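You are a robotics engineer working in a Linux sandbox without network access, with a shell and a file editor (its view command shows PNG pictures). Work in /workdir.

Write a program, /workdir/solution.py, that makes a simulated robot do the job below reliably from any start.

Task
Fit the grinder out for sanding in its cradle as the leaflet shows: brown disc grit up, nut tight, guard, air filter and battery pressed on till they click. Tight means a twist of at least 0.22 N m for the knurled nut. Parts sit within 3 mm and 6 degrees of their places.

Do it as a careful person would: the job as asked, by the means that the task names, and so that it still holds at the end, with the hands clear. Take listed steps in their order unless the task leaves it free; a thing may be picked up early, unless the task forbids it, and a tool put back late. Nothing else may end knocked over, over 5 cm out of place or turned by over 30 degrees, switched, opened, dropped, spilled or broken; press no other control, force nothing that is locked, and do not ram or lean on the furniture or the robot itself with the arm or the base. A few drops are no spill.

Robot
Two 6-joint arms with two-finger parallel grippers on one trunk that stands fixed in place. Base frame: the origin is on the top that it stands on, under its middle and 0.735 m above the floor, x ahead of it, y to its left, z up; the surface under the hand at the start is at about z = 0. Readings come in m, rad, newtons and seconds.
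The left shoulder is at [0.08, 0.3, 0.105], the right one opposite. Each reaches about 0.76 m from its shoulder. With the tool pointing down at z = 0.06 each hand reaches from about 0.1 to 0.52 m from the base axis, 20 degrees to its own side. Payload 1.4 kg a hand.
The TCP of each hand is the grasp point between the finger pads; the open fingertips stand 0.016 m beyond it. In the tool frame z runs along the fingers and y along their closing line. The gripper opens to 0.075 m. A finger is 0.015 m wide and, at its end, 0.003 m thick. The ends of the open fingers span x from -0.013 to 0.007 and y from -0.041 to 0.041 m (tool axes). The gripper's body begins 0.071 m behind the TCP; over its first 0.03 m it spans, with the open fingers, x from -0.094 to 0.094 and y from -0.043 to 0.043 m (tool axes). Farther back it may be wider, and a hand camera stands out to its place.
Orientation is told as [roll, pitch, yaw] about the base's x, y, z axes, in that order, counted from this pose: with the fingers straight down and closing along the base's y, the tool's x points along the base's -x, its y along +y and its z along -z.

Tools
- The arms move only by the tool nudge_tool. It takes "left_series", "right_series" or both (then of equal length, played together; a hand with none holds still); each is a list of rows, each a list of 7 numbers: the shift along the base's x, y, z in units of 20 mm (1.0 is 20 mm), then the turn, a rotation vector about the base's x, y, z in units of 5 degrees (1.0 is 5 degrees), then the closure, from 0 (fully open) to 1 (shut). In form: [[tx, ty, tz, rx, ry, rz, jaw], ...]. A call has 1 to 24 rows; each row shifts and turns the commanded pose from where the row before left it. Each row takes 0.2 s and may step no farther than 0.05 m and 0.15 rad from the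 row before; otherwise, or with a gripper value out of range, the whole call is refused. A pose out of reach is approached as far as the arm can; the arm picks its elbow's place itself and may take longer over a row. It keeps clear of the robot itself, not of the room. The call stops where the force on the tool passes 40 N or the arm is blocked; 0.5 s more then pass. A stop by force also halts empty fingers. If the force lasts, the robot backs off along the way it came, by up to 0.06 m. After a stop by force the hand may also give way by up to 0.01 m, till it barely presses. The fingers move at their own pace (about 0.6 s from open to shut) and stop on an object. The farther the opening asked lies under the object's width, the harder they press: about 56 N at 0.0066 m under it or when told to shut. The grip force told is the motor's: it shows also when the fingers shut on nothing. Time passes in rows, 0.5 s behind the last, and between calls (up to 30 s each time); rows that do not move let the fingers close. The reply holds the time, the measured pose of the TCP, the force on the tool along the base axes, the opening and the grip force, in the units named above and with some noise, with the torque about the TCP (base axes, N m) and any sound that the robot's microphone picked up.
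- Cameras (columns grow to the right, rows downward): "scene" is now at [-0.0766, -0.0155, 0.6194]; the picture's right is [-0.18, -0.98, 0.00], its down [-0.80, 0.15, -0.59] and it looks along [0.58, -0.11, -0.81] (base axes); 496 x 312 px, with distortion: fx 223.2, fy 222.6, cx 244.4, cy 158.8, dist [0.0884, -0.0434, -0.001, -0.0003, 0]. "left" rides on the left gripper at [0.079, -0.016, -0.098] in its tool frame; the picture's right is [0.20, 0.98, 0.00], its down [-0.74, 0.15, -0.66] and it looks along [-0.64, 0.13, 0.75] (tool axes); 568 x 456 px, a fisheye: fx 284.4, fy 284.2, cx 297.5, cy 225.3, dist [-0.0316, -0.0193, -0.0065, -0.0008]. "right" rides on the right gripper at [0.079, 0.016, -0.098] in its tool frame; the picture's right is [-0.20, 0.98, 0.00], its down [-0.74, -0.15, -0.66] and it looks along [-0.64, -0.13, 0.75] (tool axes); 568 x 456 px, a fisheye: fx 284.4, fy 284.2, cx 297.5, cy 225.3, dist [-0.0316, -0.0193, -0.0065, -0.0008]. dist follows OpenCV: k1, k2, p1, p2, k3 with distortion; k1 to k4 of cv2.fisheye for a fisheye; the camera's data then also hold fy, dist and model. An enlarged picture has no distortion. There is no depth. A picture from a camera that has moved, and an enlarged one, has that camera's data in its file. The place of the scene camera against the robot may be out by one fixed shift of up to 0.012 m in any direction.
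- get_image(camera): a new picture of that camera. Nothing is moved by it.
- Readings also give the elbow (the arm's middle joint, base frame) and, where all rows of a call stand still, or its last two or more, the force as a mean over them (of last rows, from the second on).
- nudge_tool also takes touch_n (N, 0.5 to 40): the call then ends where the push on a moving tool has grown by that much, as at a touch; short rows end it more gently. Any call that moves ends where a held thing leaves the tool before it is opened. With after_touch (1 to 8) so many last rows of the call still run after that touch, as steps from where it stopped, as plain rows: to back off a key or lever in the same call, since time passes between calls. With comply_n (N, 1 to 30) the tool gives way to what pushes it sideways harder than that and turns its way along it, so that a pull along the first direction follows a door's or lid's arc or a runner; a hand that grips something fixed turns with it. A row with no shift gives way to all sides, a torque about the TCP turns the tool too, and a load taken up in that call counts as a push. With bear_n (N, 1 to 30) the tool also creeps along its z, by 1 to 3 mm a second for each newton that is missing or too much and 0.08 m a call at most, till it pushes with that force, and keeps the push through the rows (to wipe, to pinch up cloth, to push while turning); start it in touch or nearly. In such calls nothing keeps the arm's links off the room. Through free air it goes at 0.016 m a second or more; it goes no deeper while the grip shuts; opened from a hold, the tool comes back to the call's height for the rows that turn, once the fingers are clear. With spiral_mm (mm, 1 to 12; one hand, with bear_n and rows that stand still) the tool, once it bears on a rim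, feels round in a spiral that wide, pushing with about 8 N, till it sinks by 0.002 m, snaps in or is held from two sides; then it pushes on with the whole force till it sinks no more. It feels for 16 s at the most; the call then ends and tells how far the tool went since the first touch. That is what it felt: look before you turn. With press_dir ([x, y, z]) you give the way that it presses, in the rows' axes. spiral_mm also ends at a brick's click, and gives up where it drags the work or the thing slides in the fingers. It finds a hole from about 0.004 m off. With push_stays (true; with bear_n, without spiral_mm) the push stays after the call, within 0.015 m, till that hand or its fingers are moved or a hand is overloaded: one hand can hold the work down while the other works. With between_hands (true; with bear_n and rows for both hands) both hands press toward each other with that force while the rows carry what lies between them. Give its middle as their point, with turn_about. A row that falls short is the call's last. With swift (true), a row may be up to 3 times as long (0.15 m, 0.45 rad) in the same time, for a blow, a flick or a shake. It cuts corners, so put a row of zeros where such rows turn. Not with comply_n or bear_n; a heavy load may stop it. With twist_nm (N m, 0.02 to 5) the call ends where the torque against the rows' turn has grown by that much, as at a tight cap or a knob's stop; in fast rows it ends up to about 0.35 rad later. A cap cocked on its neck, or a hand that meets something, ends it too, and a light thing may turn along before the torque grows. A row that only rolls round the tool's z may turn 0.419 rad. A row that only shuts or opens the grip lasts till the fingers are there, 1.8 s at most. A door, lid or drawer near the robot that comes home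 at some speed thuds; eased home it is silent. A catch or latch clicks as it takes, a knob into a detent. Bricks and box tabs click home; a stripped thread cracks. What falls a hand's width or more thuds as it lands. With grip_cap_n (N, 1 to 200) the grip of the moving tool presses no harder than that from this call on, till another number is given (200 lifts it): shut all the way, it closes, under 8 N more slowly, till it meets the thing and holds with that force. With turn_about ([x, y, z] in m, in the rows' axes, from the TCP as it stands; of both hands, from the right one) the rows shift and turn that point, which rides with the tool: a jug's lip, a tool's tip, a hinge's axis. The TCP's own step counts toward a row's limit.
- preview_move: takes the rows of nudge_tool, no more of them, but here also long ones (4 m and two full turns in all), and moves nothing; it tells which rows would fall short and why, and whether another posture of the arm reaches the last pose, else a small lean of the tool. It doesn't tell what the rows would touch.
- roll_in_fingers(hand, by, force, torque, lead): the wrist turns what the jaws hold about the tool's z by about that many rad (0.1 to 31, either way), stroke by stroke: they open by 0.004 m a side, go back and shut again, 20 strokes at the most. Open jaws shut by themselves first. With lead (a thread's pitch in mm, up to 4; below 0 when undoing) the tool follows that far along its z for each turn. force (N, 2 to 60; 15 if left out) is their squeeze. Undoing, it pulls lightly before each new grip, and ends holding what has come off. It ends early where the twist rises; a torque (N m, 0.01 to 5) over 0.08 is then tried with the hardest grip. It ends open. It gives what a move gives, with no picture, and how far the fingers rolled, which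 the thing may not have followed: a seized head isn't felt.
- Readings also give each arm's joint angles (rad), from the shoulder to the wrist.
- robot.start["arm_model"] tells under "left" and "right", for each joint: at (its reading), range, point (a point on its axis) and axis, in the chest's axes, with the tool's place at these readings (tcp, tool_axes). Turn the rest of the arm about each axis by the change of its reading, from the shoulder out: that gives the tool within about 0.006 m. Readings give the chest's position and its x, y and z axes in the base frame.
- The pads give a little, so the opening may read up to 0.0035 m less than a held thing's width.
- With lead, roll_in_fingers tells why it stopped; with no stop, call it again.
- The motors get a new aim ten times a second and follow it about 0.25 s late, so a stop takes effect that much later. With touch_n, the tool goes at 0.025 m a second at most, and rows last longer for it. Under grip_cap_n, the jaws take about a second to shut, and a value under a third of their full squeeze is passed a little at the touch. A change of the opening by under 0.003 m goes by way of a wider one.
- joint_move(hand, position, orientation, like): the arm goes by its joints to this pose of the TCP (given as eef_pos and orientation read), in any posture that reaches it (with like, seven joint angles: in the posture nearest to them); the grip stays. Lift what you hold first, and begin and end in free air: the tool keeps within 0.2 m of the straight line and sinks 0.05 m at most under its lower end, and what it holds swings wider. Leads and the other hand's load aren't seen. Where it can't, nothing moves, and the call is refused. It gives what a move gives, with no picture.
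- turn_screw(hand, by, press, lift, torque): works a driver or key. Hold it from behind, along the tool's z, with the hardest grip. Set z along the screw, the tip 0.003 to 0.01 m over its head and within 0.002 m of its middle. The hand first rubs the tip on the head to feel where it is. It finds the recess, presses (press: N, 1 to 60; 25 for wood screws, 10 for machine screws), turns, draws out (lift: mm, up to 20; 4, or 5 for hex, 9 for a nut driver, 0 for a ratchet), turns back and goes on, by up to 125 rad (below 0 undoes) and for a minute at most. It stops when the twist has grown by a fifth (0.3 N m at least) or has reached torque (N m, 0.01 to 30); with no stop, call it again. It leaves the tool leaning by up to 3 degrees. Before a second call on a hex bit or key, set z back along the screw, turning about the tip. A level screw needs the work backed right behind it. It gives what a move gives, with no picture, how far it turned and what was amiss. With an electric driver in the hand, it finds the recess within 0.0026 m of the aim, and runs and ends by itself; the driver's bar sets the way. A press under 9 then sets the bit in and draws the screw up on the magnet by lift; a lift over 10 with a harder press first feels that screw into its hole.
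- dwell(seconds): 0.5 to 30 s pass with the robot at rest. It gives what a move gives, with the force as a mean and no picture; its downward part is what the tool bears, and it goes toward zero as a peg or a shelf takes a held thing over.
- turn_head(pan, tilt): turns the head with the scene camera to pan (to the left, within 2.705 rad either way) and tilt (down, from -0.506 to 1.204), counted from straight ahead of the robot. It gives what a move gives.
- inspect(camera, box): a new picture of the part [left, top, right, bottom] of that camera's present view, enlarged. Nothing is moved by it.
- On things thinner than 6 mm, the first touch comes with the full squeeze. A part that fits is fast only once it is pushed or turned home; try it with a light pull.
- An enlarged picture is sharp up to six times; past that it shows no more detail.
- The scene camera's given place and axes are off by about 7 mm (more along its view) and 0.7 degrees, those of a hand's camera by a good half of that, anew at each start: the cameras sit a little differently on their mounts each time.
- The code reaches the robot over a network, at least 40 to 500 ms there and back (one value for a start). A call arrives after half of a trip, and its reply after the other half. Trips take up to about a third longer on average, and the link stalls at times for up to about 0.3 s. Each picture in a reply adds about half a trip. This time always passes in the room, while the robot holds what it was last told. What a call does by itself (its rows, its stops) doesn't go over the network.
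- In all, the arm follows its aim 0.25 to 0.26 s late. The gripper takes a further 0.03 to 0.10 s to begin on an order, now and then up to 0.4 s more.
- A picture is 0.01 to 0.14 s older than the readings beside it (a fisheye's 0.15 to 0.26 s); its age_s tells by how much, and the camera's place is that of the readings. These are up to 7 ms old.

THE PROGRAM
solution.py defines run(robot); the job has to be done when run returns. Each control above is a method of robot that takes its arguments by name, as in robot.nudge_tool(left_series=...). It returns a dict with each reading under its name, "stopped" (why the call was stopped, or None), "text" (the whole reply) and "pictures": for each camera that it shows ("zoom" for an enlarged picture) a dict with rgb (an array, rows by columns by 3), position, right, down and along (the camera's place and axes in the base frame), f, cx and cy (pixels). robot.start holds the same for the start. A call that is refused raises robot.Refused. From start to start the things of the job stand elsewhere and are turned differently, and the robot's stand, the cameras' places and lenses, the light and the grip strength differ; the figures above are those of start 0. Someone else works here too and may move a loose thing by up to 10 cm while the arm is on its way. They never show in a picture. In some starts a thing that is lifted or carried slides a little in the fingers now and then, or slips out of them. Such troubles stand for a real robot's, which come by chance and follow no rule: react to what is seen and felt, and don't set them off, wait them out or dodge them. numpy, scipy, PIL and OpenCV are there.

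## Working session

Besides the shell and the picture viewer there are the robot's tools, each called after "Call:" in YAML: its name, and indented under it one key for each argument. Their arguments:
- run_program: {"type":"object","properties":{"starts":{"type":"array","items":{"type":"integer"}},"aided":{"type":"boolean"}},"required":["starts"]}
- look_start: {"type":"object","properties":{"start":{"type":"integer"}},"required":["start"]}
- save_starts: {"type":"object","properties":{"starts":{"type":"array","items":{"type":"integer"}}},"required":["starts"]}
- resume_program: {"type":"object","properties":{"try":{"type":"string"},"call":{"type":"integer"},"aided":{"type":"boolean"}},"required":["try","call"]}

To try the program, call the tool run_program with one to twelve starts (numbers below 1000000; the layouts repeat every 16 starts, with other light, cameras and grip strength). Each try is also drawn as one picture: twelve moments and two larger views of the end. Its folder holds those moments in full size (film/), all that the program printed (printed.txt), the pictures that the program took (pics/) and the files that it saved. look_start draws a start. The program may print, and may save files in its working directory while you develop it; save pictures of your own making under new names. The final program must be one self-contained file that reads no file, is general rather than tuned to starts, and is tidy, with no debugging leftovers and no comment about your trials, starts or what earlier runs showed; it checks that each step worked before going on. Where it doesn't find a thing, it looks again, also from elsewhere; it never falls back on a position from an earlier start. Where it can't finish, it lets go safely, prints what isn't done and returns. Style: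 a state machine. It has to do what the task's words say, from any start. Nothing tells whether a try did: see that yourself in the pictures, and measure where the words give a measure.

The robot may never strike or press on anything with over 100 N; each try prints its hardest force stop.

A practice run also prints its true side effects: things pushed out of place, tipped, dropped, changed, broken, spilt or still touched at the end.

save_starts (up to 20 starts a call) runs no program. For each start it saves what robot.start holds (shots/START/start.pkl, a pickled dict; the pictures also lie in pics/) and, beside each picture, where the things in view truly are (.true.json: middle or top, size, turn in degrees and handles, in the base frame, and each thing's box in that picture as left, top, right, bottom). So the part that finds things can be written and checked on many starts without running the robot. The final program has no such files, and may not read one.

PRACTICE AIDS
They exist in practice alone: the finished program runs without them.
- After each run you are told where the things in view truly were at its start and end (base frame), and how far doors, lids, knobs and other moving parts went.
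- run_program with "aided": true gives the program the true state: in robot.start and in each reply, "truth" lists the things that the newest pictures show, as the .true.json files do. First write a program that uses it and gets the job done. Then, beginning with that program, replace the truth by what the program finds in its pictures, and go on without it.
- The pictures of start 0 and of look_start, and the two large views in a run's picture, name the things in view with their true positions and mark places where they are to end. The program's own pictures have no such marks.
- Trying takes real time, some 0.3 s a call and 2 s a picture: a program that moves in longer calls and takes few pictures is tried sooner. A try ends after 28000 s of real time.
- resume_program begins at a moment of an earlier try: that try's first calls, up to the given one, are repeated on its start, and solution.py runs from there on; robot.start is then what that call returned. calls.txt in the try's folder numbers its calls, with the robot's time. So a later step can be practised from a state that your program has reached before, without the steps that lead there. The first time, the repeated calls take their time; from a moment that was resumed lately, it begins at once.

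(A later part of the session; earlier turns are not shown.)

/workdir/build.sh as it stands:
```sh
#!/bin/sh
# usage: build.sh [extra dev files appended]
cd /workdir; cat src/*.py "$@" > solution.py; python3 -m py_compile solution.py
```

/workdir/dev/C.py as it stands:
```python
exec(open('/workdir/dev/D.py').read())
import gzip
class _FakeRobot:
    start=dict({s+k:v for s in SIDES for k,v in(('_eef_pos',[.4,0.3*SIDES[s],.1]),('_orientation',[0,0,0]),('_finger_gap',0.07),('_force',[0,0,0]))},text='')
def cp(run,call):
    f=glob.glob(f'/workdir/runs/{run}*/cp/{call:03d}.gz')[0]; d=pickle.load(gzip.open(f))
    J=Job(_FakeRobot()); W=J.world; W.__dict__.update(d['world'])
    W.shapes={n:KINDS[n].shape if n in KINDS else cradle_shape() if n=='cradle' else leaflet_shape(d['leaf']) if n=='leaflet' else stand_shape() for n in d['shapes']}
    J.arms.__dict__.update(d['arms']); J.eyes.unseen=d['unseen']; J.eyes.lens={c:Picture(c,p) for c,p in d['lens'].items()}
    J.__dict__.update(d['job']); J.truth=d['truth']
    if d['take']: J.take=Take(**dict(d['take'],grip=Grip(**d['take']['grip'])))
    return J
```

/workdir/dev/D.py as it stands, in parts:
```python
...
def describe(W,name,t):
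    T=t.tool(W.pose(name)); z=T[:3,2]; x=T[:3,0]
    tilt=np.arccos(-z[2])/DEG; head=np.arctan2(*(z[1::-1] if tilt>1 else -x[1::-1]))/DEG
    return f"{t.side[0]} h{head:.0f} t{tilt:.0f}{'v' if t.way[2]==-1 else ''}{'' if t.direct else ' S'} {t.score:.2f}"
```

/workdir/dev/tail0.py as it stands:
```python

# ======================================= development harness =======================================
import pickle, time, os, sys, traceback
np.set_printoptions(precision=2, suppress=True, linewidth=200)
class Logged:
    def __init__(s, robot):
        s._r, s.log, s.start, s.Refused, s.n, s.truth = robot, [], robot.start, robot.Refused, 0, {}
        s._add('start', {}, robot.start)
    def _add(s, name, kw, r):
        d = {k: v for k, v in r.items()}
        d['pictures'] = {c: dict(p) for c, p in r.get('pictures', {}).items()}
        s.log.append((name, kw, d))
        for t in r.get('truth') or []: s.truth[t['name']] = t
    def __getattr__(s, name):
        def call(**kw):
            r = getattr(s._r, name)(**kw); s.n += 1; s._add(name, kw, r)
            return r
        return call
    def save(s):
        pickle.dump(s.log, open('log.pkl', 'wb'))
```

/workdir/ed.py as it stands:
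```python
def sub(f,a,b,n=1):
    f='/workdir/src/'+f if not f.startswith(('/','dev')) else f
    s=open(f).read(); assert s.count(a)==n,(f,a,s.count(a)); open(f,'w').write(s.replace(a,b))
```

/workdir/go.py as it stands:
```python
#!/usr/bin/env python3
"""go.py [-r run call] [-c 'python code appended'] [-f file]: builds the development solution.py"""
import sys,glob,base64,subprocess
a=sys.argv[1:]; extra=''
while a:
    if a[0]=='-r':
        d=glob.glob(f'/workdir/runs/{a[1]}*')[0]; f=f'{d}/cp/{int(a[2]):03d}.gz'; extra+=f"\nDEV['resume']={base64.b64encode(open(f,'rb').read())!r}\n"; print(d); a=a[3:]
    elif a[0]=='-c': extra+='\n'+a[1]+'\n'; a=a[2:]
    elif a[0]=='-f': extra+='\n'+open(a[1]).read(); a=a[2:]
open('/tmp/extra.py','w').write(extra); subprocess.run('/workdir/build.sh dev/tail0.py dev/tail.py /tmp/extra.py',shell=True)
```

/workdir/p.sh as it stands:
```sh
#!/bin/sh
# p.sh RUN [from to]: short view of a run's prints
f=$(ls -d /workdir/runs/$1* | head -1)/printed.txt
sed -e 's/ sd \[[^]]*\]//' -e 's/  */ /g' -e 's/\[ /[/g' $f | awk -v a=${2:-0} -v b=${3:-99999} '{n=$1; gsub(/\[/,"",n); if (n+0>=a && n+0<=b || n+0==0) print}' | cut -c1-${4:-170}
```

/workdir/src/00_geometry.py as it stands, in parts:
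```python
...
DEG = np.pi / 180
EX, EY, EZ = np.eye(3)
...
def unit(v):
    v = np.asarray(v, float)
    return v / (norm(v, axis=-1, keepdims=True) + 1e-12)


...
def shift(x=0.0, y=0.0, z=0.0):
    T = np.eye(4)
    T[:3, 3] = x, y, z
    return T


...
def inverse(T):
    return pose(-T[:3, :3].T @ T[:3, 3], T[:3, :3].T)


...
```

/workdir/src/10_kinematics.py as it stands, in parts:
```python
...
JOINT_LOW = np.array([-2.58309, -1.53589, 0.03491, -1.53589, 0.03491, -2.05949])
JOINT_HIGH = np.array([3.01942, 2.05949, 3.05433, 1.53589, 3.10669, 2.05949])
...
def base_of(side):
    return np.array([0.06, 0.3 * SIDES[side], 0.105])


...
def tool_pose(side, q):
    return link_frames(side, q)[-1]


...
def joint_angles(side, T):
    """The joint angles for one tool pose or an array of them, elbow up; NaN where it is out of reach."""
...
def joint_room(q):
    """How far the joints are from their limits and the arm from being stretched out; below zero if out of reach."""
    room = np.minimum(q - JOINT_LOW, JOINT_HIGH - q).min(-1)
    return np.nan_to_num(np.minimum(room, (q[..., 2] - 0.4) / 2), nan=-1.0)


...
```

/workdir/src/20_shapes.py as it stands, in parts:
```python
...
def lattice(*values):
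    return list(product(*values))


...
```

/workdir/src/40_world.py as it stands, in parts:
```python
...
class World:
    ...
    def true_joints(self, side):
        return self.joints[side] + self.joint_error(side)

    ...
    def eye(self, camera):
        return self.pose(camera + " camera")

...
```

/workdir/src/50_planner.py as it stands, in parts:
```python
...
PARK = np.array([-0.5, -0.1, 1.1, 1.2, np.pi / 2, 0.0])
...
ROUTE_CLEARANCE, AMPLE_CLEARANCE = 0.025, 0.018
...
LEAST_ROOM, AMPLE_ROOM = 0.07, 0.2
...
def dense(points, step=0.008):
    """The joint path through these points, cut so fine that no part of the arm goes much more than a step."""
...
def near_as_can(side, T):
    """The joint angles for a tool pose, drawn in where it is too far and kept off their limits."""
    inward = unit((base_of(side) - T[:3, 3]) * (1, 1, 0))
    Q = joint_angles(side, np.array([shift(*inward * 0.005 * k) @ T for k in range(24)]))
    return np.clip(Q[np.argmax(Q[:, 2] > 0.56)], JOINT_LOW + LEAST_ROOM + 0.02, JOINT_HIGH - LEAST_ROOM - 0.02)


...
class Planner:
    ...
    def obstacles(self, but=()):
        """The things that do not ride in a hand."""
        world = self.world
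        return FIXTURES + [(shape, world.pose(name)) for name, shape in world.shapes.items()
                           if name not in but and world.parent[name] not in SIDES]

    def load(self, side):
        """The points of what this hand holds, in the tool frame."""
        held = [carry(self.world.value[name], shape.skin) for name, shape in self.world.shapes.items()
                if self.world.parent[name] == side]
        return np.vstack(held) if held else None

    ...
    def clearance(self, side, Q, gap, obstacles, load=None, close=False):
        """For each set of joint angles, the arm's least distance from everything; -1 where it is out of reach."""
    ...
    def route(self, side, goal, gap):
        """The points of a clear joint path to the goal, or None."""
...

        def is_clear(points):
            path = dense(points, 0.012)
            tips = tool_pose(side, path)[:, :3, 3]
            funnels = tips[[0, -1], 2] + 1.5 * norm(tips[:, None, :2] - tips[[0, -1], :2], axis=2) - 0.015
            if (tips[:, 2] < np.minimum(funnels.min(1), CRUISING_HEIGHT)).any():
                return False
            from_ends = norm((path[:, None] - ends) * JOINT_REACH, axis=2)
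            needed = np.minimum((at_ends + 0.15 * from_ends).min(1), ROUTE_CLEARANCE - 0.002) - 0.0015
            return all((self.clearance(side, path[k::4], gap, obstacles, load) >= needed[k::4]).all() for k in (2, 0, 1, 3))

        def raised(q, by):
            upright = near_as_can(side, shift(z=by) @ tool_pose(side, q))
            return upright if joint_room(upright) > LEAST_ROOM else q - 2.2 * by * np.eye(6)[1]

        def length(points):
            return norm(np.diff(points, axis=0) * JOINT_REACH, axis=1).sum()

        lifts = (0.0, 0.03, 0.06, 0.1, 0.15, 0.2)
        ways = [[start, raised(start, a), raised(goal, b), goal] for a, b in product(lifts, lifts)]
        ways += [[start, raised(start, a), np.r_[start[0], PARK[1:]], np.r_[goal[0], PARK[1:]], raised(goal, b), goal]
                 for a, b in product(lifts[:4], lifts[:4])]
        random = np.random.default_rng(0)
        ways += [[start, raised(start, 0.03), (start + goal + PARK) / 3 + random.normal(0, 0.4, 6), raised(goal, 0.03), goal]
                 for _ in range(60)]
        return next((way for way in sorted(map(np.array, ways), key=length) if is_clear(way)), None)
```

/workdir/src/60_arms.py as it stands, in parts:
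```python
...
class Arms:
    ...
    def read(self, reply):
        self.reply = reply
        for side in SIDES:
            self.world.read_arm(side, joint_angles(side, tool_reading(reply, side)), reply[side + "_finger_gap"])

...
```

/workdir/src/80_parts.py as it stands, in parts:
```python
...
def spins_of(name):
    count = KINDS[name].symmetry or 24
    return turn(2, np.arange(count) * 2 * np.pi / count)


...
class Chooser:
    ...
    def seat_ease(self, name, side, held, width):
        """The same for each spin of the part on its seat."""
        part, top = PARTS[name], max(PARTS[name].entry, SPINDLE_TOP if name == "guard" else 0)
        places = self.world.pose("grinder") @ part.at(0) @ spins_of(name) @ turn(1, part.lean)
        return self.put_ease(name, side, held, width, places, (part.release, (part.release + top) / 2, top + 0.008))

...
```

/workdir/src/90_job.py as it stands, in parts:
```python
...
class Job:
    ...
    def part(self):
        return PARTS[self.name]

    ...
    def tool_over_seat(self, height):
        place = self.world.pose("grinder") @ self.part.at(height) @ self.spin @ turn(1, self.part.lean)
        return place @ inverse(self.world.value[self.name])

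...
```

```bash
cd /workdir && cat > /tmp/a.py <<'E'
exec(open('/workdir/dev/C.py').read())
J=cp('022',19); W=J.world; name='filter'; side=J.side; part=J.part
print(describe(W,name,J.take))
eases=J.chooser.seat_ease(name,side,inverse(W.value[name]),W.gap[side]); print(eases)
J.spin=spins_of(name)[np.argmax(eases)]
for dz in (0,0.01,0.025):
    T=J.tool_over_seat(part.entry+dz); q=near_as_can(side,T); print(T[:3,3],q,joint_angles(side,T),joint_room(q),J.planner.clearance(side,q[None],W.gap[side],J.planner.obstacles(),J.planner.load(side)))
s=W.true_joints(side); print(s,joint_room(s),J.planner.clearance(side,s[None],W.gap[side],J.planner.obstacles(),J.planner.load(side)))
E
python3 /tmp/a.py
```

```text
r h113 t17 0.66
[0.    0.581]
[ 0.363  -0.0613  0.1447] [ 0.6453  0.3602  1.3049  1.2716  1.3153 -0.908 ] [ 0.6453  0.3602  1.3049  1.2716  1.3153 -0.908 ] 0.26430419435930785 [0.0079]
[ 0.363  -0.0613  0.1547] [ 0.6453  0.3675  1.2545  1.3146  1.3153 -0.908 ] [ 0.6453  0.3675  1.2545  1.3146  1.3153 -0.908 ] 0.2213208271102287 [0.0149]
[ 0.363  -0.0612  0.1697] [ 0.6454  0.3828  1.1723  1.3815  1.3153 -0.9079] [ 0.6454  0.3828  1.1723  1.3815  1.3153 -0.9079] 0.15436586102045413 [0.025]
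[ 1.0725  0.5415  1.232   1.1599  1.3292 -0.8289] 0.3760267235422754 [0.021]
```

```bash
cd /workdir && cat >> /tmp/a.py <<'E'
P=J.planner; goal=q; start=s; obs=P.obstacles(); load=P.load(side); gap=W.gap[side]
def raised(q, by):
    upright = near_as_can(side, shift(z=by) @ tool_pose(side, q))
    return upright if joint_room(upright) > LEAST_ROOM else q - 2.2 * by * np.eye(6)[1]
for a,b in ((0.1,0),(0.1,0.03),(0.15,0.06)):
    pts=np.array([start,raised(start,a),raised(goal,b),goal]); print(pts)
    path=dense(pts,0.012); print(np.c_[tool_pose(side,path)[:,:3,3],P.clearance(side,path,gap,obs,load),P.clearance(side,path,gap,obs)][::2])
E
python3 /tmp/a.py | tail -n +7
```

```text
[[ 1.0725  0.5415  1.232   1.1599  1.3292 -0.8289]
 [ 1.0723  0.6919  0.5666  1.4459  1.3291 -0.8291]
 [ 0.6454  0.3828  1.1723  1.3815  1.3153 -0.9079]
 [ 0.6454  0.3828  1.1723  1.3815  1.3153 -0.9079]]
[[ 0.2579  0.0811  0.0965  0.021   0.0224]
 [ 0.2608  0.0864  0.105   0.018   0.025 ]
 [ 0.2636  0.0915  0.1135  0.0212  0.025 ]
 [ 0.2661  0.0961  0.122   0.025   0.025 ]
 [ 0.2685  0.1005  0.1305  0.025   0.025 ]
 [ 0.2707  0.1045  0.1389  0.0238  0.025 ]
 [ 0.2727  0.1081  0.1473  0.0238  0.025 ]
 [ 0.2745  0.1114  0.1557  0.025   0.025 ]
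 [ 0.2761  0.1144  0.164   0.025   0.025 ]
 [ 0.2775  0.117   0.1722  0.025   0.025 ]
 [ 0.2788  0.1193  0.1803  0.025   0.025 ]
 [ 0.2799  0.1213  0.1883  0.025   0.025 ]
 [ 0.2808  0.123   0.1962  0.025   0.025 ]
 [ 0.2815  0.1243  0.2039  0.025   0.025 ]
 [ 0.2863  0.1198  0.2068  0.025   0.025 ]
 [ 0.2949  0.1094  0.205   0.025   0.025 ]
 [ 0.3031  0.0988  0.203   0.0172  0.025 ]
 [ 0.3108  0.0879  0.201   0.0116  0.0242]
 [ 0.318   0.0768  0.1989  0.0087  0.0218]
 [ 0.3247  0.0654  0.1968  0.0057  0.0193]
 [ 0.3308  0.0539  0.1945  0.0036  0.0211]
 [ 0.3365  0.0422  0.1922  0.015   0.025 ]
 [ 0.3416  0.0303  0.1898  0.025   0.025 ]
 [ 0.3462  0.0183  0.1874  0.0242  0.025 ]
 [ 0.3503  0.0062  0.1848  0.025   0.025 ]
 [ 0.3538 -0.006   0.1822  0.025   0.025 ]
 [ 0.3568 -0.0183  0.1796  0.025   0.025 ]
 [ 0.3593 -0.0305  0.1768  0.025   0.025 ]
 [ 0.3612 -0.0428  0.174   0.025   0.025 ]
 [ 0.3626 -0.0551  0.1711  0.025   0.025 ]
 [ 0.363  -0.0612  0.1697  0.025   0.025 ]]
[[ 1.0725  0.5415  1.232   1.1599  1.3292 -0.8289]
 [ 1.0723  0.6919  0.5666  1.4459  1.3291 -0.8291]
 [ 0.6454  0.4325  0.975   1.4459  1.3153 -0.9079]
 [ 0.6454  0.3828  1.1723  1.3815  1.3153 -0.9079]]
[[ 0.2579  0.0811  0.0965  0.021   0.0224]
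 [ 0.2608  0.0864  0.105   0.018   0.025 ]
 [ 0.2636  0.0915  0.1135  0.0212  0.025 ]
 [ 0.2661  0.0961  0.122   0.025   0.025 ]
 [ 0.2685  0.1005  0.1305  0.025   0.025 ]
 [ 0.2707  0.1045  0.1389  0.0238  0.025 ]
 [ 0.2727  0.1081  0.1473  0.0238  0.025 ]
 [ 0.2745  0.1114  0.1557  0.025   0.025 ]
 [ 0.2761  0.1144  0.164   0.025   0.025 ]
 [ 0.2775  0.117   0.1722  0.025   0.025 ]
 [ 0.2788  0.1193  0.1803  0.025   0.025 ]
 [ 0.2799  0.1213  0.1883  0.025   0.025 ]
 [ 0.2808  0.123   0.1962  0.025   0.025 ]
 [ 0.2815  0.1243  0.2039  0.025   0.025 ]
 [ 0.2875  0.119   0.2078  0.025   0.025 ]
 [ 0.2985  0.1069  0.2078  0.023   0.025 ]
 [ 0.3089  0.0945  0.2077  0.0113  0.025 ]
 [ 0.3186  0.0818  0.2076  0.006   0.025 ]
 [ 0.3277  0.0687  0.2074  0.0039  0.025 ]
 [ 0.3362  0.0555  0.2071  0.0035  0.025 ]
 [ 0.3441  0.042   0.2067  0.0151  0.025 ]
 [ 0.3513  0.0283  0.2063  0.025   0.025 ]
 [ 0.3578  0.0144  0.2057  0.025   0.025 ]
 [ 0.3637  0.0005  0.2051  0.025   0.025 ]
 [ 0.369  -0.0136  0.2045  0.025   0.025 ]
 [ 0.3736 -0.0278  0.2037  0.025   0.025 ]
 [ 0.3775 -0.042   0.2029  0.025   0.025 ]
 [ 0.3774 -0.0504  0.1984  0.025   0.025 ]
 [ 0.3737 -0.0532  0.1902  0.025   0.025 ]
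 [ 0.3696 -0.0563  0.182   0.025   0.025 ]
 [ 0.3653 -0.0595  0.1738  0.025   0.025 ]]
[[ 1.0725  0.5415  1.232   1.1599  1.3292 -0.8289]
 [ 1.0693  0.5142  0.6308  1.4459  1.3285 -0.8321]
 [ 0.6454  0.5299  0.6881  1.4459  1.3153 -0.9079]
 [ 0.6454  0.3828  1.1723  1.3815  1.3153 -0.9079]]
[[ 0.2579  0.0811  0.0965  0.021   0.0224]
 [ 0.2607  0.086   0.1107  0.0179  0.025 ]
 [ 0.2631  0.0902  0.1251  0.0208  0.025 ]
 [ 0.2652  0.0938  0.1395  0.025   0.025 ]
 [ 0.267   0.0968  0.154   0.025   0.025 ]
 [ 0.2684  0.0992  0.1685  0.025   0.025 ]
 [ 0.2695  0.1009  0.183   0.025   0.025 ]
 [ 0.2703  0.1021  0.1975  0.025   0.025 ]
 [ 0.2707  0.1026  0.2119  0.025   0.025 ]
 [ 0.2708  0.1025  0.2261  0.025   0.025 ]
 [ 0.2705  0.1018  0.2402  0.025   0.025 ]
 [ 0.27    0.1006  0.2542  0.025   0.025 ]
 [ 0.2691  0.0988  0.2679  0.025   0.025 ]
 [ 0.2877  0.0886  0.2653  0.025   0.025 ]
 [ 0.3058  0.0775  0.2628  0.025   0.025 ]
 [ 0.3234  0.0656  0.2602  0.025   0.025 ]
 [ 0.3403  0.0528  0.2577  0.025   0.025 ]
 [ 0.3566  0.0393  0.2551  0.025   0.025 ]
 [ 0.3723  0.025   0.2525  0.025   0.025 ]
 [ 0.3872  0.0099  0.25    0.025   0.025 ]
 [ 0.4014 -0.0058  0.2474  0.025   0.025 ]
 [ 0.4149 -0.0222  0.2449  0.025   0.025 ]
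 [ 0.4109 -0.0252  0.2374  0.025   0.025 ]
 [ 0.4066 -0.0284  0.2299  0.025   0.025 ]
 [ 0.4021 -0.0318  0.2223  0.025   0.025 ]
 [ 0.3973 -0.0354  0.2147  0.025   0.025 ]
 [ 0.3922 -0.0393  0.2072  0.025   0.025 ]
 [ 0.3869 -0.0433  0.1996  0.025   0.025 ]
 [ 0.3813 -0.0475  0.1921  0.025   0.025 ]
 [ 0.3755 -0.0519  0.1846  0.025   0.025 ]
 [ 0.3694 -0.0564  0.1771  0.025   0.025 ]
 [ 0.363  -0.0612  0.1697  0.025   0.025 ]]
```

```bash
cd /workdir && python3 - <<'E'
from ed import sub
sub('50_planner.py','''    """The joint angles for a tool pose, drawn in where it is too far and kept off their limits."""
    inward = unit((base_of(side) - T[:3, 3]) * (1, 1, 0))
    Q = joint_angles(side, np.array([shift(*inward * 0.005 * k) @ T for k in range(24)]))
    return np.clip(Q[np.argmax(Q[:, 2] > 0.56)], JOINT_LOW + LEAST_ROOM + 0.02, JOINT_HIGH - LEAST_ROOM - 0.02)
''','''    """The joint angles for a tool pose, drawn in where it is too far and tilted outward where it is too high."""
    outward, steps = unit((T[:3, 3] - base_of(side)) * (1, 1, 0)), np.array(sorted(lattice(range(20), range(16)), key=sum))
    poses = np.tile(T, (len(steps), 1, 1))
    poses[:, :3, 3] -= 0.006 * steps[:, :1] * outward
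    poses[:, :3, :3] = Rotation.from_rotvec(3 * DEG * steps[:, 1:] * np.cross(outward, EZ)).as_matrix() @ T[:3, :3]
    Q, low, high = joint_angles(side, poses), JOINT_LOW + LEAST_ROOM + 0.02, JOINT_HIGH - LEAST_ROOM - 0.02
    return np.clip(Q[np.argmax((Q[:, 2] > 0.56) & (Q[:, 3] < high[3]))], low, high)
''')
sub('50_planner.py',"        def is_clear(points):","        def is_clear(points, share):")
sub('50_planner.py',"needed = np.minimum((at_ends + 0.15 * from_ends).min(1), ROUTE_CLEARANCE - 0.002) - 0.0015",
 "needed = np.minimum((at_ends + 0.15 * from_ends).min(1), ROUTE_CLEARANCE - 0.002)\n            needed -= 0.0015 + (1 - share) * np.abs(needed)")
sub('50_planner.py','''        lifts = (0.0, 0.03, 0.06, 0.1, 0.15, 0.2)
        ways = [[start, raised(start, a), raised(goal, b), goal] for a, b in product(lifts, lifts)]
        ways += [[start, raised(start, a), np.r_[start[0], PARK[1:]], np.r_[goal[0], PARK[1:]], raised(goal, b), goal]
                 for a, b in product(lifts[:4], lifts[:4])]
        random = np.random.default_rng(0)
        ways += [[start, raised(start, 0.03), (start + goal + PARK) / 3 + random.normal(0, 0.4, 6), raised(goal, 0.03), goal]
                 for _ in range(60)]
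        return next((way for way in sorted(map(np.array, ways), key=length) if is_clear(way)), None)
''','''        ups, downs = ([raised(q, by) for by in (0.0, 0.03, 0.06, 0.1, 0.15, 0.2)] for q in ends)
        ways = [[start, up, down, goal] for up, down in product(ups, downs)]
        ways += [[start, up, np.r_[start[0], PARK[1:]], np.r_[goal[0], PARK[1:]], down, goal]
                 for up, down in product(ups[:4], downs[:4])]
        ways += [[start, ups[1], (start + goal + PARK) / 3 + detour, downs[1], goal]
                 for detour in np.random.default_rng(0).normal(0, 0.4, (40, 6))]
        ways = sorted(product(map(np.array, ways), (1, 0.6)), key=lambda way: length(way[0]) - 0.6 * way[1])
        return next((way for way, share in ways if is_clear(way, share)), None)
''')
E
./build.sh; cat > /tmp/b.py <<'E'
exec(open('/tmp/a.py').read().split('P=J.planner')[0])
import time; t=time.time(); print(J.planner.route(side,q,W.gap[side]),time.time()-t)
E
python3 /tmp/b.py | tail -5; head -20 dev/L.py; ./go.py -r 022 19
```

```text
[ 1.0725  0.5415  1.232   1.1599  1.3292 -0.8289] 0.3760267235422754 [0.021]
[[ 1.0725  0.5415  1.232   1.1599  1.3292 -0.8289]
 [ 1.0717  0.5278  0.8581  1.4429  1.327  -0.8292]
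 [ 0.6454  0.3828  1.1723  1.3815  1.3153 -0.9079]
 [ 0.6454  0.3828  1.1723  1.3815  1.3153 -0.9079]] 0.619744062423706
import glob,pickle,time,json,os,sys
for _f in sorted(glob.glob('/workdir/src/*.py')): exec(compile(open(_f).read(),_f,'exec'))
np.set_printoptions(precision=4,suppress=True,linewidth=190)
def loadrun(run,start): return pickle.load(open(glob.glob(f'/workdir/runs/{run:03d}_start{start}*/log.pkl')[0],'rb'))
def sheet(ims,cols,out='/tmp/a.png',scale=1):
    h=max(i.shape[0] for i in ims);w=max(i.shape[1] for i in ims);r=(len(ims)+cols-1)//cols
    M=np.zeros((h*r,w*cols,3),np.uint8)
    for k,i in enumerate(ims): M[k//cols*h:k//cols*h+i.shape[0],k%cols*w:k%cols*w+i.shape[1]]=i
    if scale!=1: M=cv2.resize(M,None,fx=scale,fy=scale,interpolation=cv2.INTER_AREA)
    cv2.imwrite(out,M[...,::-1])
/workdir/runs/022_start2
```

Call:
resume_program:
  try: "022_start2"
  call: 19
  aided: true

```text
start 2: the program ran to its end; ended at 210 s after 66 calls; force stops 0; side effects: none; picture: runs/023_start2/film.png
truly, at the start (base frame, m): steel flange middle [0.266, -0.083, 0.004], turned -161.0 degrees; red backing pad middle [0.28, 0.24, 0.069], turned -90.0 degrees; brown sanding disc middle [0.42, 0.24, 0.061], turned -90.0 degrees; black guard middle [0.259, -0.251, 0.027], turned -76.0 degrees; knurled nut middle [0.465, 0.019, 0.007], turned 35.0 degrees; orange air filter middle [0.257, 0.081, 0.022], turned 110.0 degrees; battery pack middle [0.512, -0.233, 0.05], turned 68.0 degrees; blue sanding disc middle [0.36, 0.37, 0.061], turned -90.0 degrees; cordless grinder middle [0.411, -0.006, 0.096], turned -90.0 degrees; torch middle [0.67, 0.44, 0.022], turned -102.0 degrees; lid middle [0.67, -0.47, 0.153], turned -80.0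 degrees; penetrating oil can middle [0.67, -0.47, 0.081], turned -80.0 degrees; leaflet middle [0.636, 0.059, 0.133], turned -85.0 degrees
truly, at the end (base frame, m): steel flange middle [0.266, -0.083, 0.004], turned -161.0 degrees; red backing pad middle [0.28, 0.24, 0.069], turned -90.0 degrees; brown sanding disc middle [0.42, 0.24, 0.061], turned -90.0 degrees; black guard middle [0.259, -0.251, 0.027], turned -76.0 degrees; knurled nut middle [0.465, 0.019, 0.007], turned 35.0 degrees; orange air filter middle [0.36, -0.062, 0.08], turned 90.0 degrees; battery pack middle [0.359, -0.152, 0.078], turned -90.0 degrees; blue sanding disc middle [0.36, 0.37, 0.061], turned -90.0 degrees; lid middle [0.67, -0.47, 0.153], turned -80.0 degrees
  off [-1.39  1.54 87.84] sd [0.14 0.41 0.44] lean 0.5 yaw -0.2 TRUE [ 360. -150.  164.] z114 tilt 1 yaw -90.0 gap 43.9 F [6.6 2.5 1.9]
[ 71  231s]     track right grinder q0.66 n135 d [-1.05 -0.64  0.54] [-0.04  0.16  0.12]
[ 71  231s]     track right battery q0.65 n226 d [-0.05 -0.06 -0.02] [-0.05  0.02  0.02]
[ 71  231s]   seat  off [ 0.27  0.36 73.95] sd [0.14 0.4  0.49] lean 0.2 yaw -0.4 TRUE [ 360. -151.  150.] z99 tilt 1 yaw -90.0 gap 43.9 F [6.7 2.6 1.4]
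[ 71  231s] == insert ['battery'] right  off [ 0.27  0.36 73.95] sd [0.14 0.4  0.49] lean 0.2 yaw -0.4 TRUE [ 360. -151.  150.] z99 tilt 1 yaw -90.0 gap 43.9 F [6.7 2.6 1.4]
[ 73  242s]     track right grinder q0.68 n126 d [-0.67 -1.37  0.2 ] [-0.05  0.04  0.2 ]
[ 73  242s]     track right battery q0.62 n218 d [-0.07 -0.02  0.  ] [-0.02  0.04  0.03]
[ 74  246s]     track scene grinder q0.67 n107 d [-0.05 -0.06 -0.04] [-0.    0.02 -0.02]
[ 74  246s]     track scene battery q0.70 n114 d [-0.26  0.69 -0.61] [ 0.07 -0.09  0.05]
[ 74  246s]   seat  off [ 0.19 -0.07 60.98] sd [0.14 0.39 0.39] lean 0.2 yaw -0.1 TRUE [ 359. -151.  138.] z87 tilt 1 yaw -90.0 gap 43.9 F [5.7 2.2 1.5]
[ 77  267s]     track right grinder q0.60 n119 d [-0.57  0.35  0.6 ] [-0.03  0.15 -0.1 ]
[ 77  268s]     track right battery q0.62 n199 d [ 0.01 -0.13  0.02] [-0.06 -0.    0.02]
[ 78  272s]     track scene grinder q0.75 n142 d [ 0.03 -0.04  0.04] [-0.01 -0.    0.01]
[ 78  272s]     track scene battery q0.79 n43 d [-1.61  0.74 -0.48] [0.08 0.81 2.2 ]
[ 78  272s]   seat  off [-1.1   0.67  4.12] sd [0.88 1.06 1.44] lean 0.9 yaw 2.3 TRUE [ 359. -151.   81.] z30 tilt 1 yaw -90.0 gap 43.9 F [4.9 2.8 2. ]
[ 78  272s] == press ['battery'] right  off [-1.1   0.67  4.12] sd [0.88 1.06 1.44] lean 0.9 yaw 2.3 TRUE [ 359. -151.   81.] z30 tilt 1 yaw -90.0 gap 43.9 F [4.9 2.8 2. ]
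[ 80  280s]   PLAY None ['heard: snap']
[ 81  284s] == release ['battery'] right  off [-1.04  1.06  1.36] sd [1.15 1.4  1.53] lean 1.0 yaw 2.4 TRUE [ 359. -152.   79.] z28 tilt 0 yaw -90.0 gap 43.8 F [ 1.4  1.4 -3.5]
[ 83  291s] == verify ['battery'] right  off [-1.04  1.06  1.36] sd [1.15 1.4  1.53] lean 1.0 yaw 2.4 TRUE [ 359. -152.   78.] z28 tilt 0 yaw -90.0 gap 58.0 F [ 0.3 -1.1 -3.1]
[ 85  297s]     track scene grinder q0.74 n155 d [-0.04 -0.07  0.04] [-0.01 -0.   -0.01]
[ 85  297s]     observe scene battery q0.77 n164 d [0.64 0.14 0.1 ] [-0.57  0.03  0.11]
[ 85  297s]   verified battery [241.04   0.13  28.11] lean 0.6; filter [152.01  -1.4   59.46] lean 0.3;
```

```bash
cd /workdir && ./p.sh 023 19 66 200 | grep -v "track\|observe"; cat runs/023_start2/calls.txt | tail -30
```

```text
[19 32s] == carry ['filter'] right TRUE [255. 79. 71.] z49 tilt 1 yaw 110.0 gap 56.3 F [0.6 -1.6 -3.6]
[22 42s] seat off [-5.74 2.46 70.77] lean 1.1 yaw 179.4 TRUE [362. -56. 151.] z129 tilt 1 yaw 89.0 gap 56.1 F [6.3 5.3 4.5]
[22 42s] == align ['filter'] right off [-5.74 2.46 70.77] lean 1.1 yaw 179.4 TRUE [362. -56. 151.] z129 tilt 1 yaw 89.0 gap 56.1 F [6.3 5.3 4.5]
[25 54s] seat off [1.11 -0.65 53.07] lean 0.1 yaw -179.9 TRUE [360. -63. 133.] z111 tilt 0 yaw 90.0 gap 56.1 F [5.8 4.7 4. ]
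[28 67s] seat off [0.8 0.61 48.86] lean 0.3 yaw -179.9 TRUE [361. -63. 129.] z107 tilt 1 yaw 90.0 gap 56.1 F [5.2 3.7 3.9]
[28 67s] == insert ['filter'] right off [0.8 0.61 48.86] lean 0.3 yaw -179.9 TRUE [361. -63. 129.] z107 tilt 1 yaw 90.0 gap 56.1 F [5.2 3.7 3.9]
[31 78s] seat off [1.57 -0.33 32.42] lean 0.3 yaw 179.4 TRUE [360. -63. 112.] z90 tilt 1 yaw 90.0 gap 56.1 F [7.1 3.1 4.9]
[34 94s] seat off [-0.91 -0.58 0.63] lean 0.5 yaw -179.8 TRUE [360. -61. 81.] z59 tilt 1 yaw 90.0 gap 56.1 F [6.5 3.2 3.1]
[34 94s] == press ['filter'] right off [-0.91 -0.58 0.63] lean 0.5 yaw -179.8 TRUE [360. -61. 81.] z59 tilt 1 yaw 90.0 gap 56.1 F [6.5 3.2 3.1]
[35 98s] PLAY None ['heard: snap']
[36 102s] == release ['filter'] right off [-0.12 -0.43 -0.31] lean 0.6 yaw -179.7 TRUE [360. -62. 80.] z58 tilt 1 yaw 90.0 gap 56.1 F [4. 0.4 1.1]
[38 108s] == verify ['filter'] right off [-0.12 -0.43 -0.31] lean 0.6 yaw -179.7 TRUE [360. -62. 80.] z58 tilt 0 yaw 90.0 gap 70.2 F [-0.1 0.2 -3.1]
[40 116s] verified filter [152.04 -1.44 59.42] lean 0.4;
[40 116s] == find ['battery'] right TRUE [512. -233. 50.] z0 tilt 0 yaw 68.0 gap 70.2 F [0. 0.1 -3.6]
[40 116s] == approach ['battery'] right TRUE [512. -233. 50.] z0 tilt 0 yaw 68.0 gap 70.2 F [0. 0.1 -3.6]
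[42 128s] == grasp ['battery'] right TRUE [512. -233. 50.] z0 tilt 0 yaw 68.0 gap 74.8 F [-8.4 0.8 -3.6]
[46 138s] == lift ['battery'] right TRUE [513. -233. 50.] z0 tilt 0 yaw 68.0 gap 61.8 F [1.6 -1.9 6.2]
[48 145s] == set_aside ['battery'] right TRUE [503. -235. 96.] z43 tilt 3 yaw 68.0 gap 61.8 F [-11.3 -0.9 -9. ]
[55 177s] == approach ['battery'] right TRUE [385. -397. 50.] z0 tilt 0 yaw -81.0 gap 75.0 F [-5.2 -1.1 -3.6]
[57 183s] == grasp ['battery'] right TRUE [385. -397. 50.] z0 tilt 0 yaw -81.0 gap 58.0 F [4.3 -1. 3.3]
[61 190s] == lift ['battery'] right TRUE [385. -397. 50.] z0 tilt 0 yaw -81.0 gap 43.9 F [0.2 -2.1 6.4]
[63 195s] == carry ['battery'] right TRUE [373. -394. 94.] z42 tilt 3 yaw -81.0 gap 43.9 F [-5.8 1.2 -8.1]
[66 209s] seat off [-0.7 -3.02 89.46] lean 1.4 yaw 0.6 TRUE [357. -151. 166.] z116 tilt 1 yaw -90.0 gap 43.9 F [-2.7 -2.8 -8.9]
[66 209s] == align ['battery'] right off [-0.7 -3.02 89.46] lean 1.4 yaw 0.6 TRUE [357. -151. 166.] z116 tilt 1 yaw -90.0 gap 43.9 F [-2.7 -2.8 -8.9]
56 145.3 s nudge_tool
57 145.5 s get_image
58 148.8 s nudge_tool
59 149.0 s inspect
60 153.9 s nudge_tool
61 155.6 s nudge_tool
62 158.8 s nudge_tool
63 159.1 s inspect
64 164.6 s nudge_tool
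65 164.8 s inspect
66 165.8 s inspect
67 170.2 s nudge_tool
68 170.4 s inspect
69 171.7 s inspect
70 175.2 s nudge_tool
71 175.5 s inspect
72 179.6 s nudge_tool
73 179.9 s inspect
74 181.5 s inspect
75 187.8 s nudge_tool
76 191.0 s nudge_tool
77 191.3 s inspect
78 192.8 s inspect
79 195.0 s nudge_tool
80 196.6 s nudge_tool
81 198.4 s nudge_tool
82 199.7 s nudge_tool
83 204.9 s nudge_tool
84 209.6 s nudge_tool
85 209.9 s inspect
```

View /workdir/runs/023_start2/film.png

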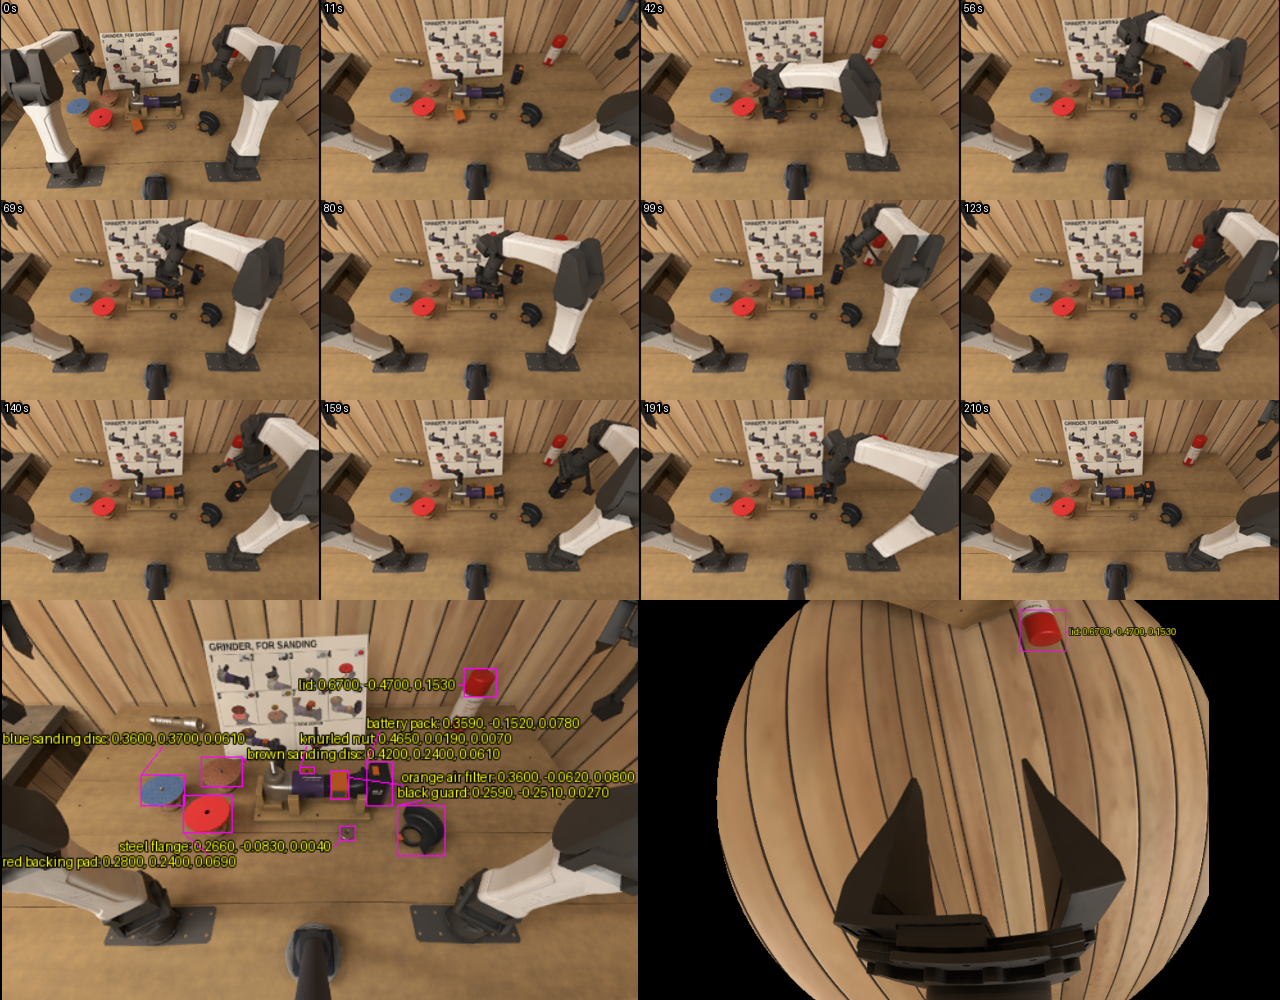

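```bash
cd /workdir && cat dev/e4.py; echo ------; cat dev/e5.py; ./p.sh 020 188 240 220 | grep -v "track\|observe" | head -40;  ./p.sh 021 231 260 220 | grep -v "track\|observe" | head -30
```

```text
def run(robot):
    D=Dev2(robot); d=np.radians
    try:
        def via(h,q):
            q0=ik(h,*D.cmd[h]); up=np.array([q0[0],-0.1,1.1,1.2,np.pi/2,0.])
            D.goq(h,up); up[0]=q[0]; D.goq(h,up); D.goq(h,q)
        def at(h,p,az,tilt,rads,roll=0,far=False):
            R=tool(d(az),d(tilt),d(roll)); q=ik(h,np.array(p),R)
            if margin(q)<0.03: print('no',h,p,az,tilt,None if q is None else q.round(2)); return
            if far: via(h,q)
            else: D.goq(h,q)
            D.call('dwell',seconds=0.5)
            D.image(h); print(len(D.log)-1,h,p,az,tilt)
            for Y,r in rads: D.zoom(h,Y,r)
        home={h:np.array([-0.5,-0.1,1.1,1.2,np.pi/2,0.]) for h in SIDE}
        for h in SIDE:
            q=ik(h,*D.cmd[h]); up=home[h].copy(); up[0]=q[0]; D.goq(h,up); D.goq(h,home[h])
        D.call('turn_head',pan=0,tilt=0.95); D.image('scene')
        for X in [[0.36,0.09,0.11],[0.36,-0.1,0.08],[0.272,-0.019,0.01],[0.28,-0.272,0.027],[0.417,-0.274,0.02],[0.503,-0.194,0.05],[0.32,0.3,0.06]]:
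            D.zoom('scene',X,0.13)
        at('right',[0.2,0.15,0.2],65,60,[],far=True)
        at('right',[0.23,0.16,0.11],65,70,[([0.28,0.24,0.06],0.06),([0.42,0.24,0.05],0.06),([0.36,0.09,0.13],0.05)])
        D.zoom('scene',[0.17,0.0,0.15],0.25)
        at('right',[0.2,0.15,0.2],65,60,[])
        at('right',[0.25,-0.05,0.09],55,25,[([0.272,-0.019,0.007],0.03)],far=True)
        at('right',[0.25,-0.05,0.06],55,45,[([0.272,-0.019,0.007],0.03)])
        at('right',[0.36,-0.11,0.15],90,5,[([0.36,-0.13,0.1],0.04)],far=True)
        at('right',[0.36,-0.16,0.16],80,20,[([0.36,-0.13,0.1],0.04)])
        at('right',[0.38,-0.13,0.15],0,5,[([0.36,-0.13,0.1],0.04)])
        at('right',[0.29,-0.26,0.1],30,10,[([0.28,-0.272,0.027],0.07)],far=True)
        at('right',[0.29,-0.26,0.1],-40,25,[([0.28,-0.272,0.027],0.07)])
        at('right',[0.39,-0.27,0.1],-10,40,[([0.417,-0.274,0.022],0.04),([0.503,-0.194,0.05],0.06)],far=True)
        at('right',[0.47,-0.2,0.16],20,20,[([0.503,-0.194,0.05],0.06)],far=True)
        at('right',[0.48,-0.18,0.16],-50,25,[([0.503,-0.194,0.05],0.06)])
        via('right',home['right'])
        at('left',[0.3,0.12,0.2],-50,90,[],roll=90,far=True); D.zoom('scene',[0.22,0.22,0.2],0.25)
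        at('left',[0.3,0.12,0.2],-50,30,[([0.36,0.09,0.13],0.05)]); D.zoom('scene',[0.24,0.2,0.3],0.25)
    finally:
        D.save()
------
def run(robot):
    D=Dev2(robot)
    try:
        home=np.array([-0.5,-0.1,1.1,1.2,np.pi/2,0.])
        for h in SIDE:
            q=ik(h,*D.cmd[h]); up=home.copy(); up[0]=q[0]; D.goq(h,up); D.goq(h,home)
        D.call('turn_head',pan=0,tilt=0.95); D.image('scene')
        for v in (72,180):
            for u in (0,158,316):
                D.call('inspect',camera='scene',box=[u,v,u+180,v+113])
    finally:
        D.save()
[189 154s] cw 22 hand [-0.49 1.31 158.26] yaw -3.9 gap 38.8 nut 167.0 131.0 disc -149.0 0.1 11.0
[191 159s] back hand [0.46 1.39 157. ] yaw 115.0 gap 55.7 nut 166.0 131.0 disc -148.0 -0.07 0.1
[192 168s] cw 22 hand [-0.81 0.98 156.76] yaw -4.2 gap 38.4 nut 166.0 11.0 disc -148.0 0.09 11.2
[194 172s] back hand [-0.53 -0.38 158.01] yaw 114.9 gap 56.6 nut 166.0 10.0 disc -147.0 -0.08 0.0
[195 187s] cw 22 hand [-1.93 0.7 157.94] yaw -3.2 gap 38.6 nut 165.0 -109.0 disc -147.0 0.1 15.1
[197 196s] back hand [0.94 -0.42 157.12] yaw 114.8 gap 56.6 nut 165.0 -109.0 disc -146.0 -0.02 0.0
[198 216s] cw 22 hand [-1.66 0.76 156.65] yaw -3.3 gap 38.3 nut 165.0 132.0 disc -146.0 0.06 15.4
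[200 226s] back hand [-1.09 0.11 156.29] yaw 115.0 gap 56.6 nut 165.0 131.0 disc -141.0 -0.03 0.0
[201 228s] 0.15658986902771144 0.15605412923639722
[202 248s] cw 22 hand [-0.65 0.93 156.18] yaw -3.7 gap 38.5 nut 164.0 11.0 disc -141.0 0.11 15.4
[204 260s] back hand [-0.41 -0.6 155.33] yaw 115.3 gap 56.7 nut 164.0 11.0 disc -134.0 -0.05 0.0
[205 279s] cw 22 hand [-0.68 0.86 155.58] yaw -3.8 gap 38.4 nut 164.0 -109.0 disc -134.0 0.11 15.9
[207 289s] back hand [1.05 0.58 155.1 ] yaw 114.7 gap 56.5 nut 164.0 -110.0 disc -113.0 -0.11 0.1
[208 309s] cw 22 hand [-0.31 0.61 154.48] yaw -3.2 gap 38.6 nut 163.0 132.0 disc 151.0 0.08 15.1
[210 319s] back hand [0.42 0.38 154.79] yaw 115.2 gap 56.4 nut 163.0 131.0 disc -161.0 -0.06 0.0
[211 338s] cw 22 hand [-0.48 1.1 154.48] yaw -3.5 gap 38.7 nut 163.0 12.0 disc 144.0 0.12 15.9
[213 362s] back hand [0.65 -0.01 154.66] yaw 114.7 gap 56.8 nut 163.0 11.0 disc -149.0 -0.06 0.1
[214 365s] 0.15470924934705527 0.15345412923639717
[215 401s] cw 22 hand [-1.1 1.21 154.62] yaw -3.0 gap 38.3 nut 162.0 -108.0 disc 128.0 0.15 14.9
[217 421s] back hand [0.64 0.71 154.55] yaw 115.0 gap 56.5 nut 162.0 -109.0 disc -126.0 -0.07 0.0
[218 452s] cw 22 hand [0.48 0.73 154.23] yaw -3.0 gap 38.8 nut 162.0 132.0 disc 155.0 0.12 13.3
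[220 473s] back hand [2.02 -1.54 154.75] yaw 114.9 gap 56.5 nut 162.0 131.0 disc -93.0 -0.09 0.1
[221 494s] cw 22 hand [-1.81 0.96 154.32] yaw -3.1 gap 38.6 nut 161.0 12.0 disc 154.0 0.14 14.6
[223 520s] back hand [0.27 -1.72 154.41] yaw 114.7 gap 56.0 nut 161.0 11.0 disc -91.0 -0.09 0.1
[224 556s] cw 22 hand [-0.36 1.37 154.12] yaw -3.1 gap 38.4 nut 161.0 -108.0 disc 155.0 0.11 13.8
[226 583s] back hand [-0.19 -0.49 154.3 ] yaw 115.1 gap 56.4 nut 161.0 -108.0 disc -90.0 -0.08 0.4
[227 586s] 0.15263557099243155 0.153
[228 615s] cw 22 hand [0.36 1.77 154.19] yaw -3.1 gap 38.4 nut 161.0 132.0 disc 156.0 0.14 12.3
[230 634s] back hand [-0.75 -0.73 154.23] yaw 115.1 gap 56.4 nut 160.0 131.0 disc -89.0 -0.1 0.0
[231 637s] 0.15178577536838675
[235 520s] cw hand [-1.52 3.21 155.44] yaw 87.0 lag 1.0 gap 38.4 nut 160.0 102.0 disc -160.0 G -90.0 0.13 11.9
[236 533s] cw hand [-0.78 2.82 155.17] yaw 57.0 lag 0.9 gap 38.4 nut 160.0 72.0 disc 174.0 G -90.0 0.1 12.3
[237 546s] cw hand [0.02 1.83 154.6 ] yaw 26.9 lag 0.8 gap 38.4 nut 160.0 42.0 disc 146.0 G -90.0 0.13 12.4
[238 558s] cw hand [-0.06 2.09 154.58] yaw -2.5 lag 1.5 gap 38.4 nut 160.0 13.0 disc 137.0 G -90.0 0.33 12.3
[240 575s] back hand [-3.29 4.68 155.65] yaw 115.4 lag -1.3 gap 56.5 nut 160.0 12.0 disc 137.0 G -90.0 -0.07 0.0
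[241 579s] shut hand [-2.73 4.83 155.98] yaw 116.3 lag -0.5 gap 37.8 nut 160.0 12.0 disc 137.0 G -90.0 -0.19 55.6
[242 584s] tight hand [-1.45 4.36 156.5 ] yaw 113.2 lag 3.9 gap 37.9 nut 160.0 10.0 disc 137.0 G -90.0 0.44 56.3
[243 589s] tight hand [-3.01 5.63 156.5 ] yaw 108.9 lag 3.3 gap 37.9 nut 160.0 5.0 disc 137.0 G -90.0 0.61 55.7
[244 594s] tight hand [-2.3 5.63 156.53] yaw 105.1 lag 4.6 gap 37.9 nut 160.0 1.0 disc 137.0 G -90.0 0.76 55.6
[245 600s] tight hand [-2.13 6.13 156.38] yaw 100.8 lag 5.3 gap 38.2 nut 160.0 -2.0 disc 137.0 G -90.0 0.99 56.0
[246 605s] tight hand [-1.64 6.42 156.27] yaw 96.7 lag 6.2 gap 38.2 nut 160.0 -5.0 disc 137.0 G -90.0 1.18 56.3
[247 611s] tight hand [-0.89 7.72 156.59] yaw 92.4 lag 6.8 gap 38.3 nut 160.0 -6.0 disc 136.0 G -90.0 1.27 55.8
[248 616s] tight hand [-0.19 8.98 156.23] yaw 87.6 lag 7.1 gap 38.5 nut 160.0 -8.0 disc 136.0 G -90.0 1.21 55.9
[249 620s] tight hand [0.72 10.77 156.44] yaw 82.3 lag 6.8 gap 38.3 nut 160.0 -8.0 disc 136.0 G -91.0 0.83 55.6
[250 624s] tight hand [2.59 13.39 157.01] yaw 74.5 lag 4.0 gap 37.2 nut 160.0 -8.0 disc 136.0 G -91.0 0.55 53.2
[251 627s] tight hand [3.41 14.07 156.95] yaw 70.6 lag 5.1 gap 37.0 nut 160.0 -8.0 disc 136.0 G -91.0 0.74 51.7
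[252 631s] PLAY stopped in row 4 (left hand): the held thing left the tool; the commanded pose is now the measured one ['stopped in row 4 (left hand): the held thing left the tool; the commanded pose is now the measured 
[252 631s] tight hand [15.34 21.74 163.55] yaw 61.4 lag -1.1 gap 0.1 nut 160.0 -7.0 disc 137.0 G -90.0 -0.02 41.1
```

```bash
cd /workdir && for r in 017 018 019; do echo == $r; grep -h "seat\|==\|PLAY\|SETB" runs/${r}_start2/printed.txt | sed -e 's/ sd \[[^]]*\]//' -e 's/  */ /g' -e 's/\[ /[/g' | cut -c1-170 | grep -v "== \(find\|approach\|grasp\|lift\)" | tail -22; done
```

```text
== 017
[118 153s] == carry ['disc'] left TRUE [415. 237. 128.] z96 tilt 36 yaw -89.0 gap 0.5 F [1.1 -0.9 -4.2]
[121 163s] seat off [5.93 -0.35 38.07] lean 7.2 yaw 28.8 TRUE [360. 84. 190.] z183 tilt 7 yaw -150.0 gap 0.5 F [0.4 -1.3 2.9]
[121 164s] == align ['disc'] left off [5.93 -0.35 38.07] lean 7.2 yaw 28.8 TRUE [360. 84. 190.] z183 tilt 7 yaw -150.0 gap 0.5 F [0.4 -1.3 2.9]
[124 177s] seat off [1.38 -1.2 25.73] lean 6.7 yaw 29.8 TRUE [359. 89. 177.] z170 tilt 7 yaw -150.0 gap 0.5 F [0.2 -0.7 3.8]
[126 186s] seat off [0.26 -0.78 16.59] lean 7.0 yaw 29.9 TRUE [359. 90. 168.] z162 tilt 7 yaw -149.0 gap 0.5 F [0.2 -2.2 3.7]
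[126 186s] == insert ['disc'] left off [0.26 -0.78 16.59] lean 7.0 yaw 29.9 TRUE [359. 90. 168.] z162 tilt 7 yaw -149.0 gap 0.5 F [0.2 -2.2 3.7]
[129 200s] seat off [-0.25 1.16 6.79] lean 6.7 yaw 30.0 TRUE [361. 90. 159.] z152 tilt 7 yaw -149.0 gap 0.5 F [0.1 0.1 4. ]
[132 212s] seat off [-0.7 0.25 6.47] lean 6.9 yaw 30.5 TRUE [360. 91. 159.] z151 tilt 7 yaw -149.0 gap 0.5 F [0.2 -1.1 -3.7]
[132 212s] == release ['disc'] left off [-0.7 0.25 6.47] lean 6.9 yaw 30.5 TRUE [360. 91. 159.] z151 tilt 7 yaw -149.0 gap 0.5 F [0.2 -1.1 -3.7]
[135 227s] == verify ['disc'] left off [-0.7 0.25 6.47] lean 6.9 yaw 30.5 TRUE [360. 91. 153.] z152 tilt 0 yaw -149.0 gap 14.3 F [2. -3.7 -4.2]
[147 273s] == carry ['nut'] right TRUE [461. 16. 56.] z48 tilt 2 yaw 35.0 gap 38.9 F [-6.9 -3.8 -4. ]
[150 286s] seat off [1.73 1.04 33.49] lean 0.7 yaw 150.2 TRUE [360. 88. 193.] z186 tilt 1 yaw 7.0 gap 38.9 F [4.4 3.6 3. ]
[150 286s] == align ['nut'] right off [1.73 1.04 33.49] lean 0.7 yaw 150.2 TRUE [360. 88. 193.] z186 tilt 1 yaw 7.0 gap 38.9 F [4.4 3.6 3. ]
[153 297s] seat off [0.32 -0.41 25.9 ] lean 0.8 yaw 149.6 TRUE [359. 90. 185.] z178 tilt 1 yaw 7.0 gap 38.9 F [6.8 7.5 4.6]
[157 311s] seat off [-0.5 0.38 11.61] lean 0.3 yaw 149.7 TRUE [360. 90. 170.] z164 tilt 0 yaw 7.0 gap 38.9 F [7. 7.9 4.8]
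[157 311s] == insert ['nut'] right off [-0.5 0.38 11.61] lean 0.3 yaw 149.7 TRUE [360. 90. 170.] z164 tilt 0 yaw 7.0 gap 38.9 F [7. 7.9 4.8]
== 018
[159 181s] PLAY stopped in row 8 (right hand): the held thing left the tool; the commanded pose is now the measured one ['stopped in row 8 (right hand): the held thing le
 J.look_at_seat('scene')
 File "solution.py", line 1716, in look_at_seat
== 019
```

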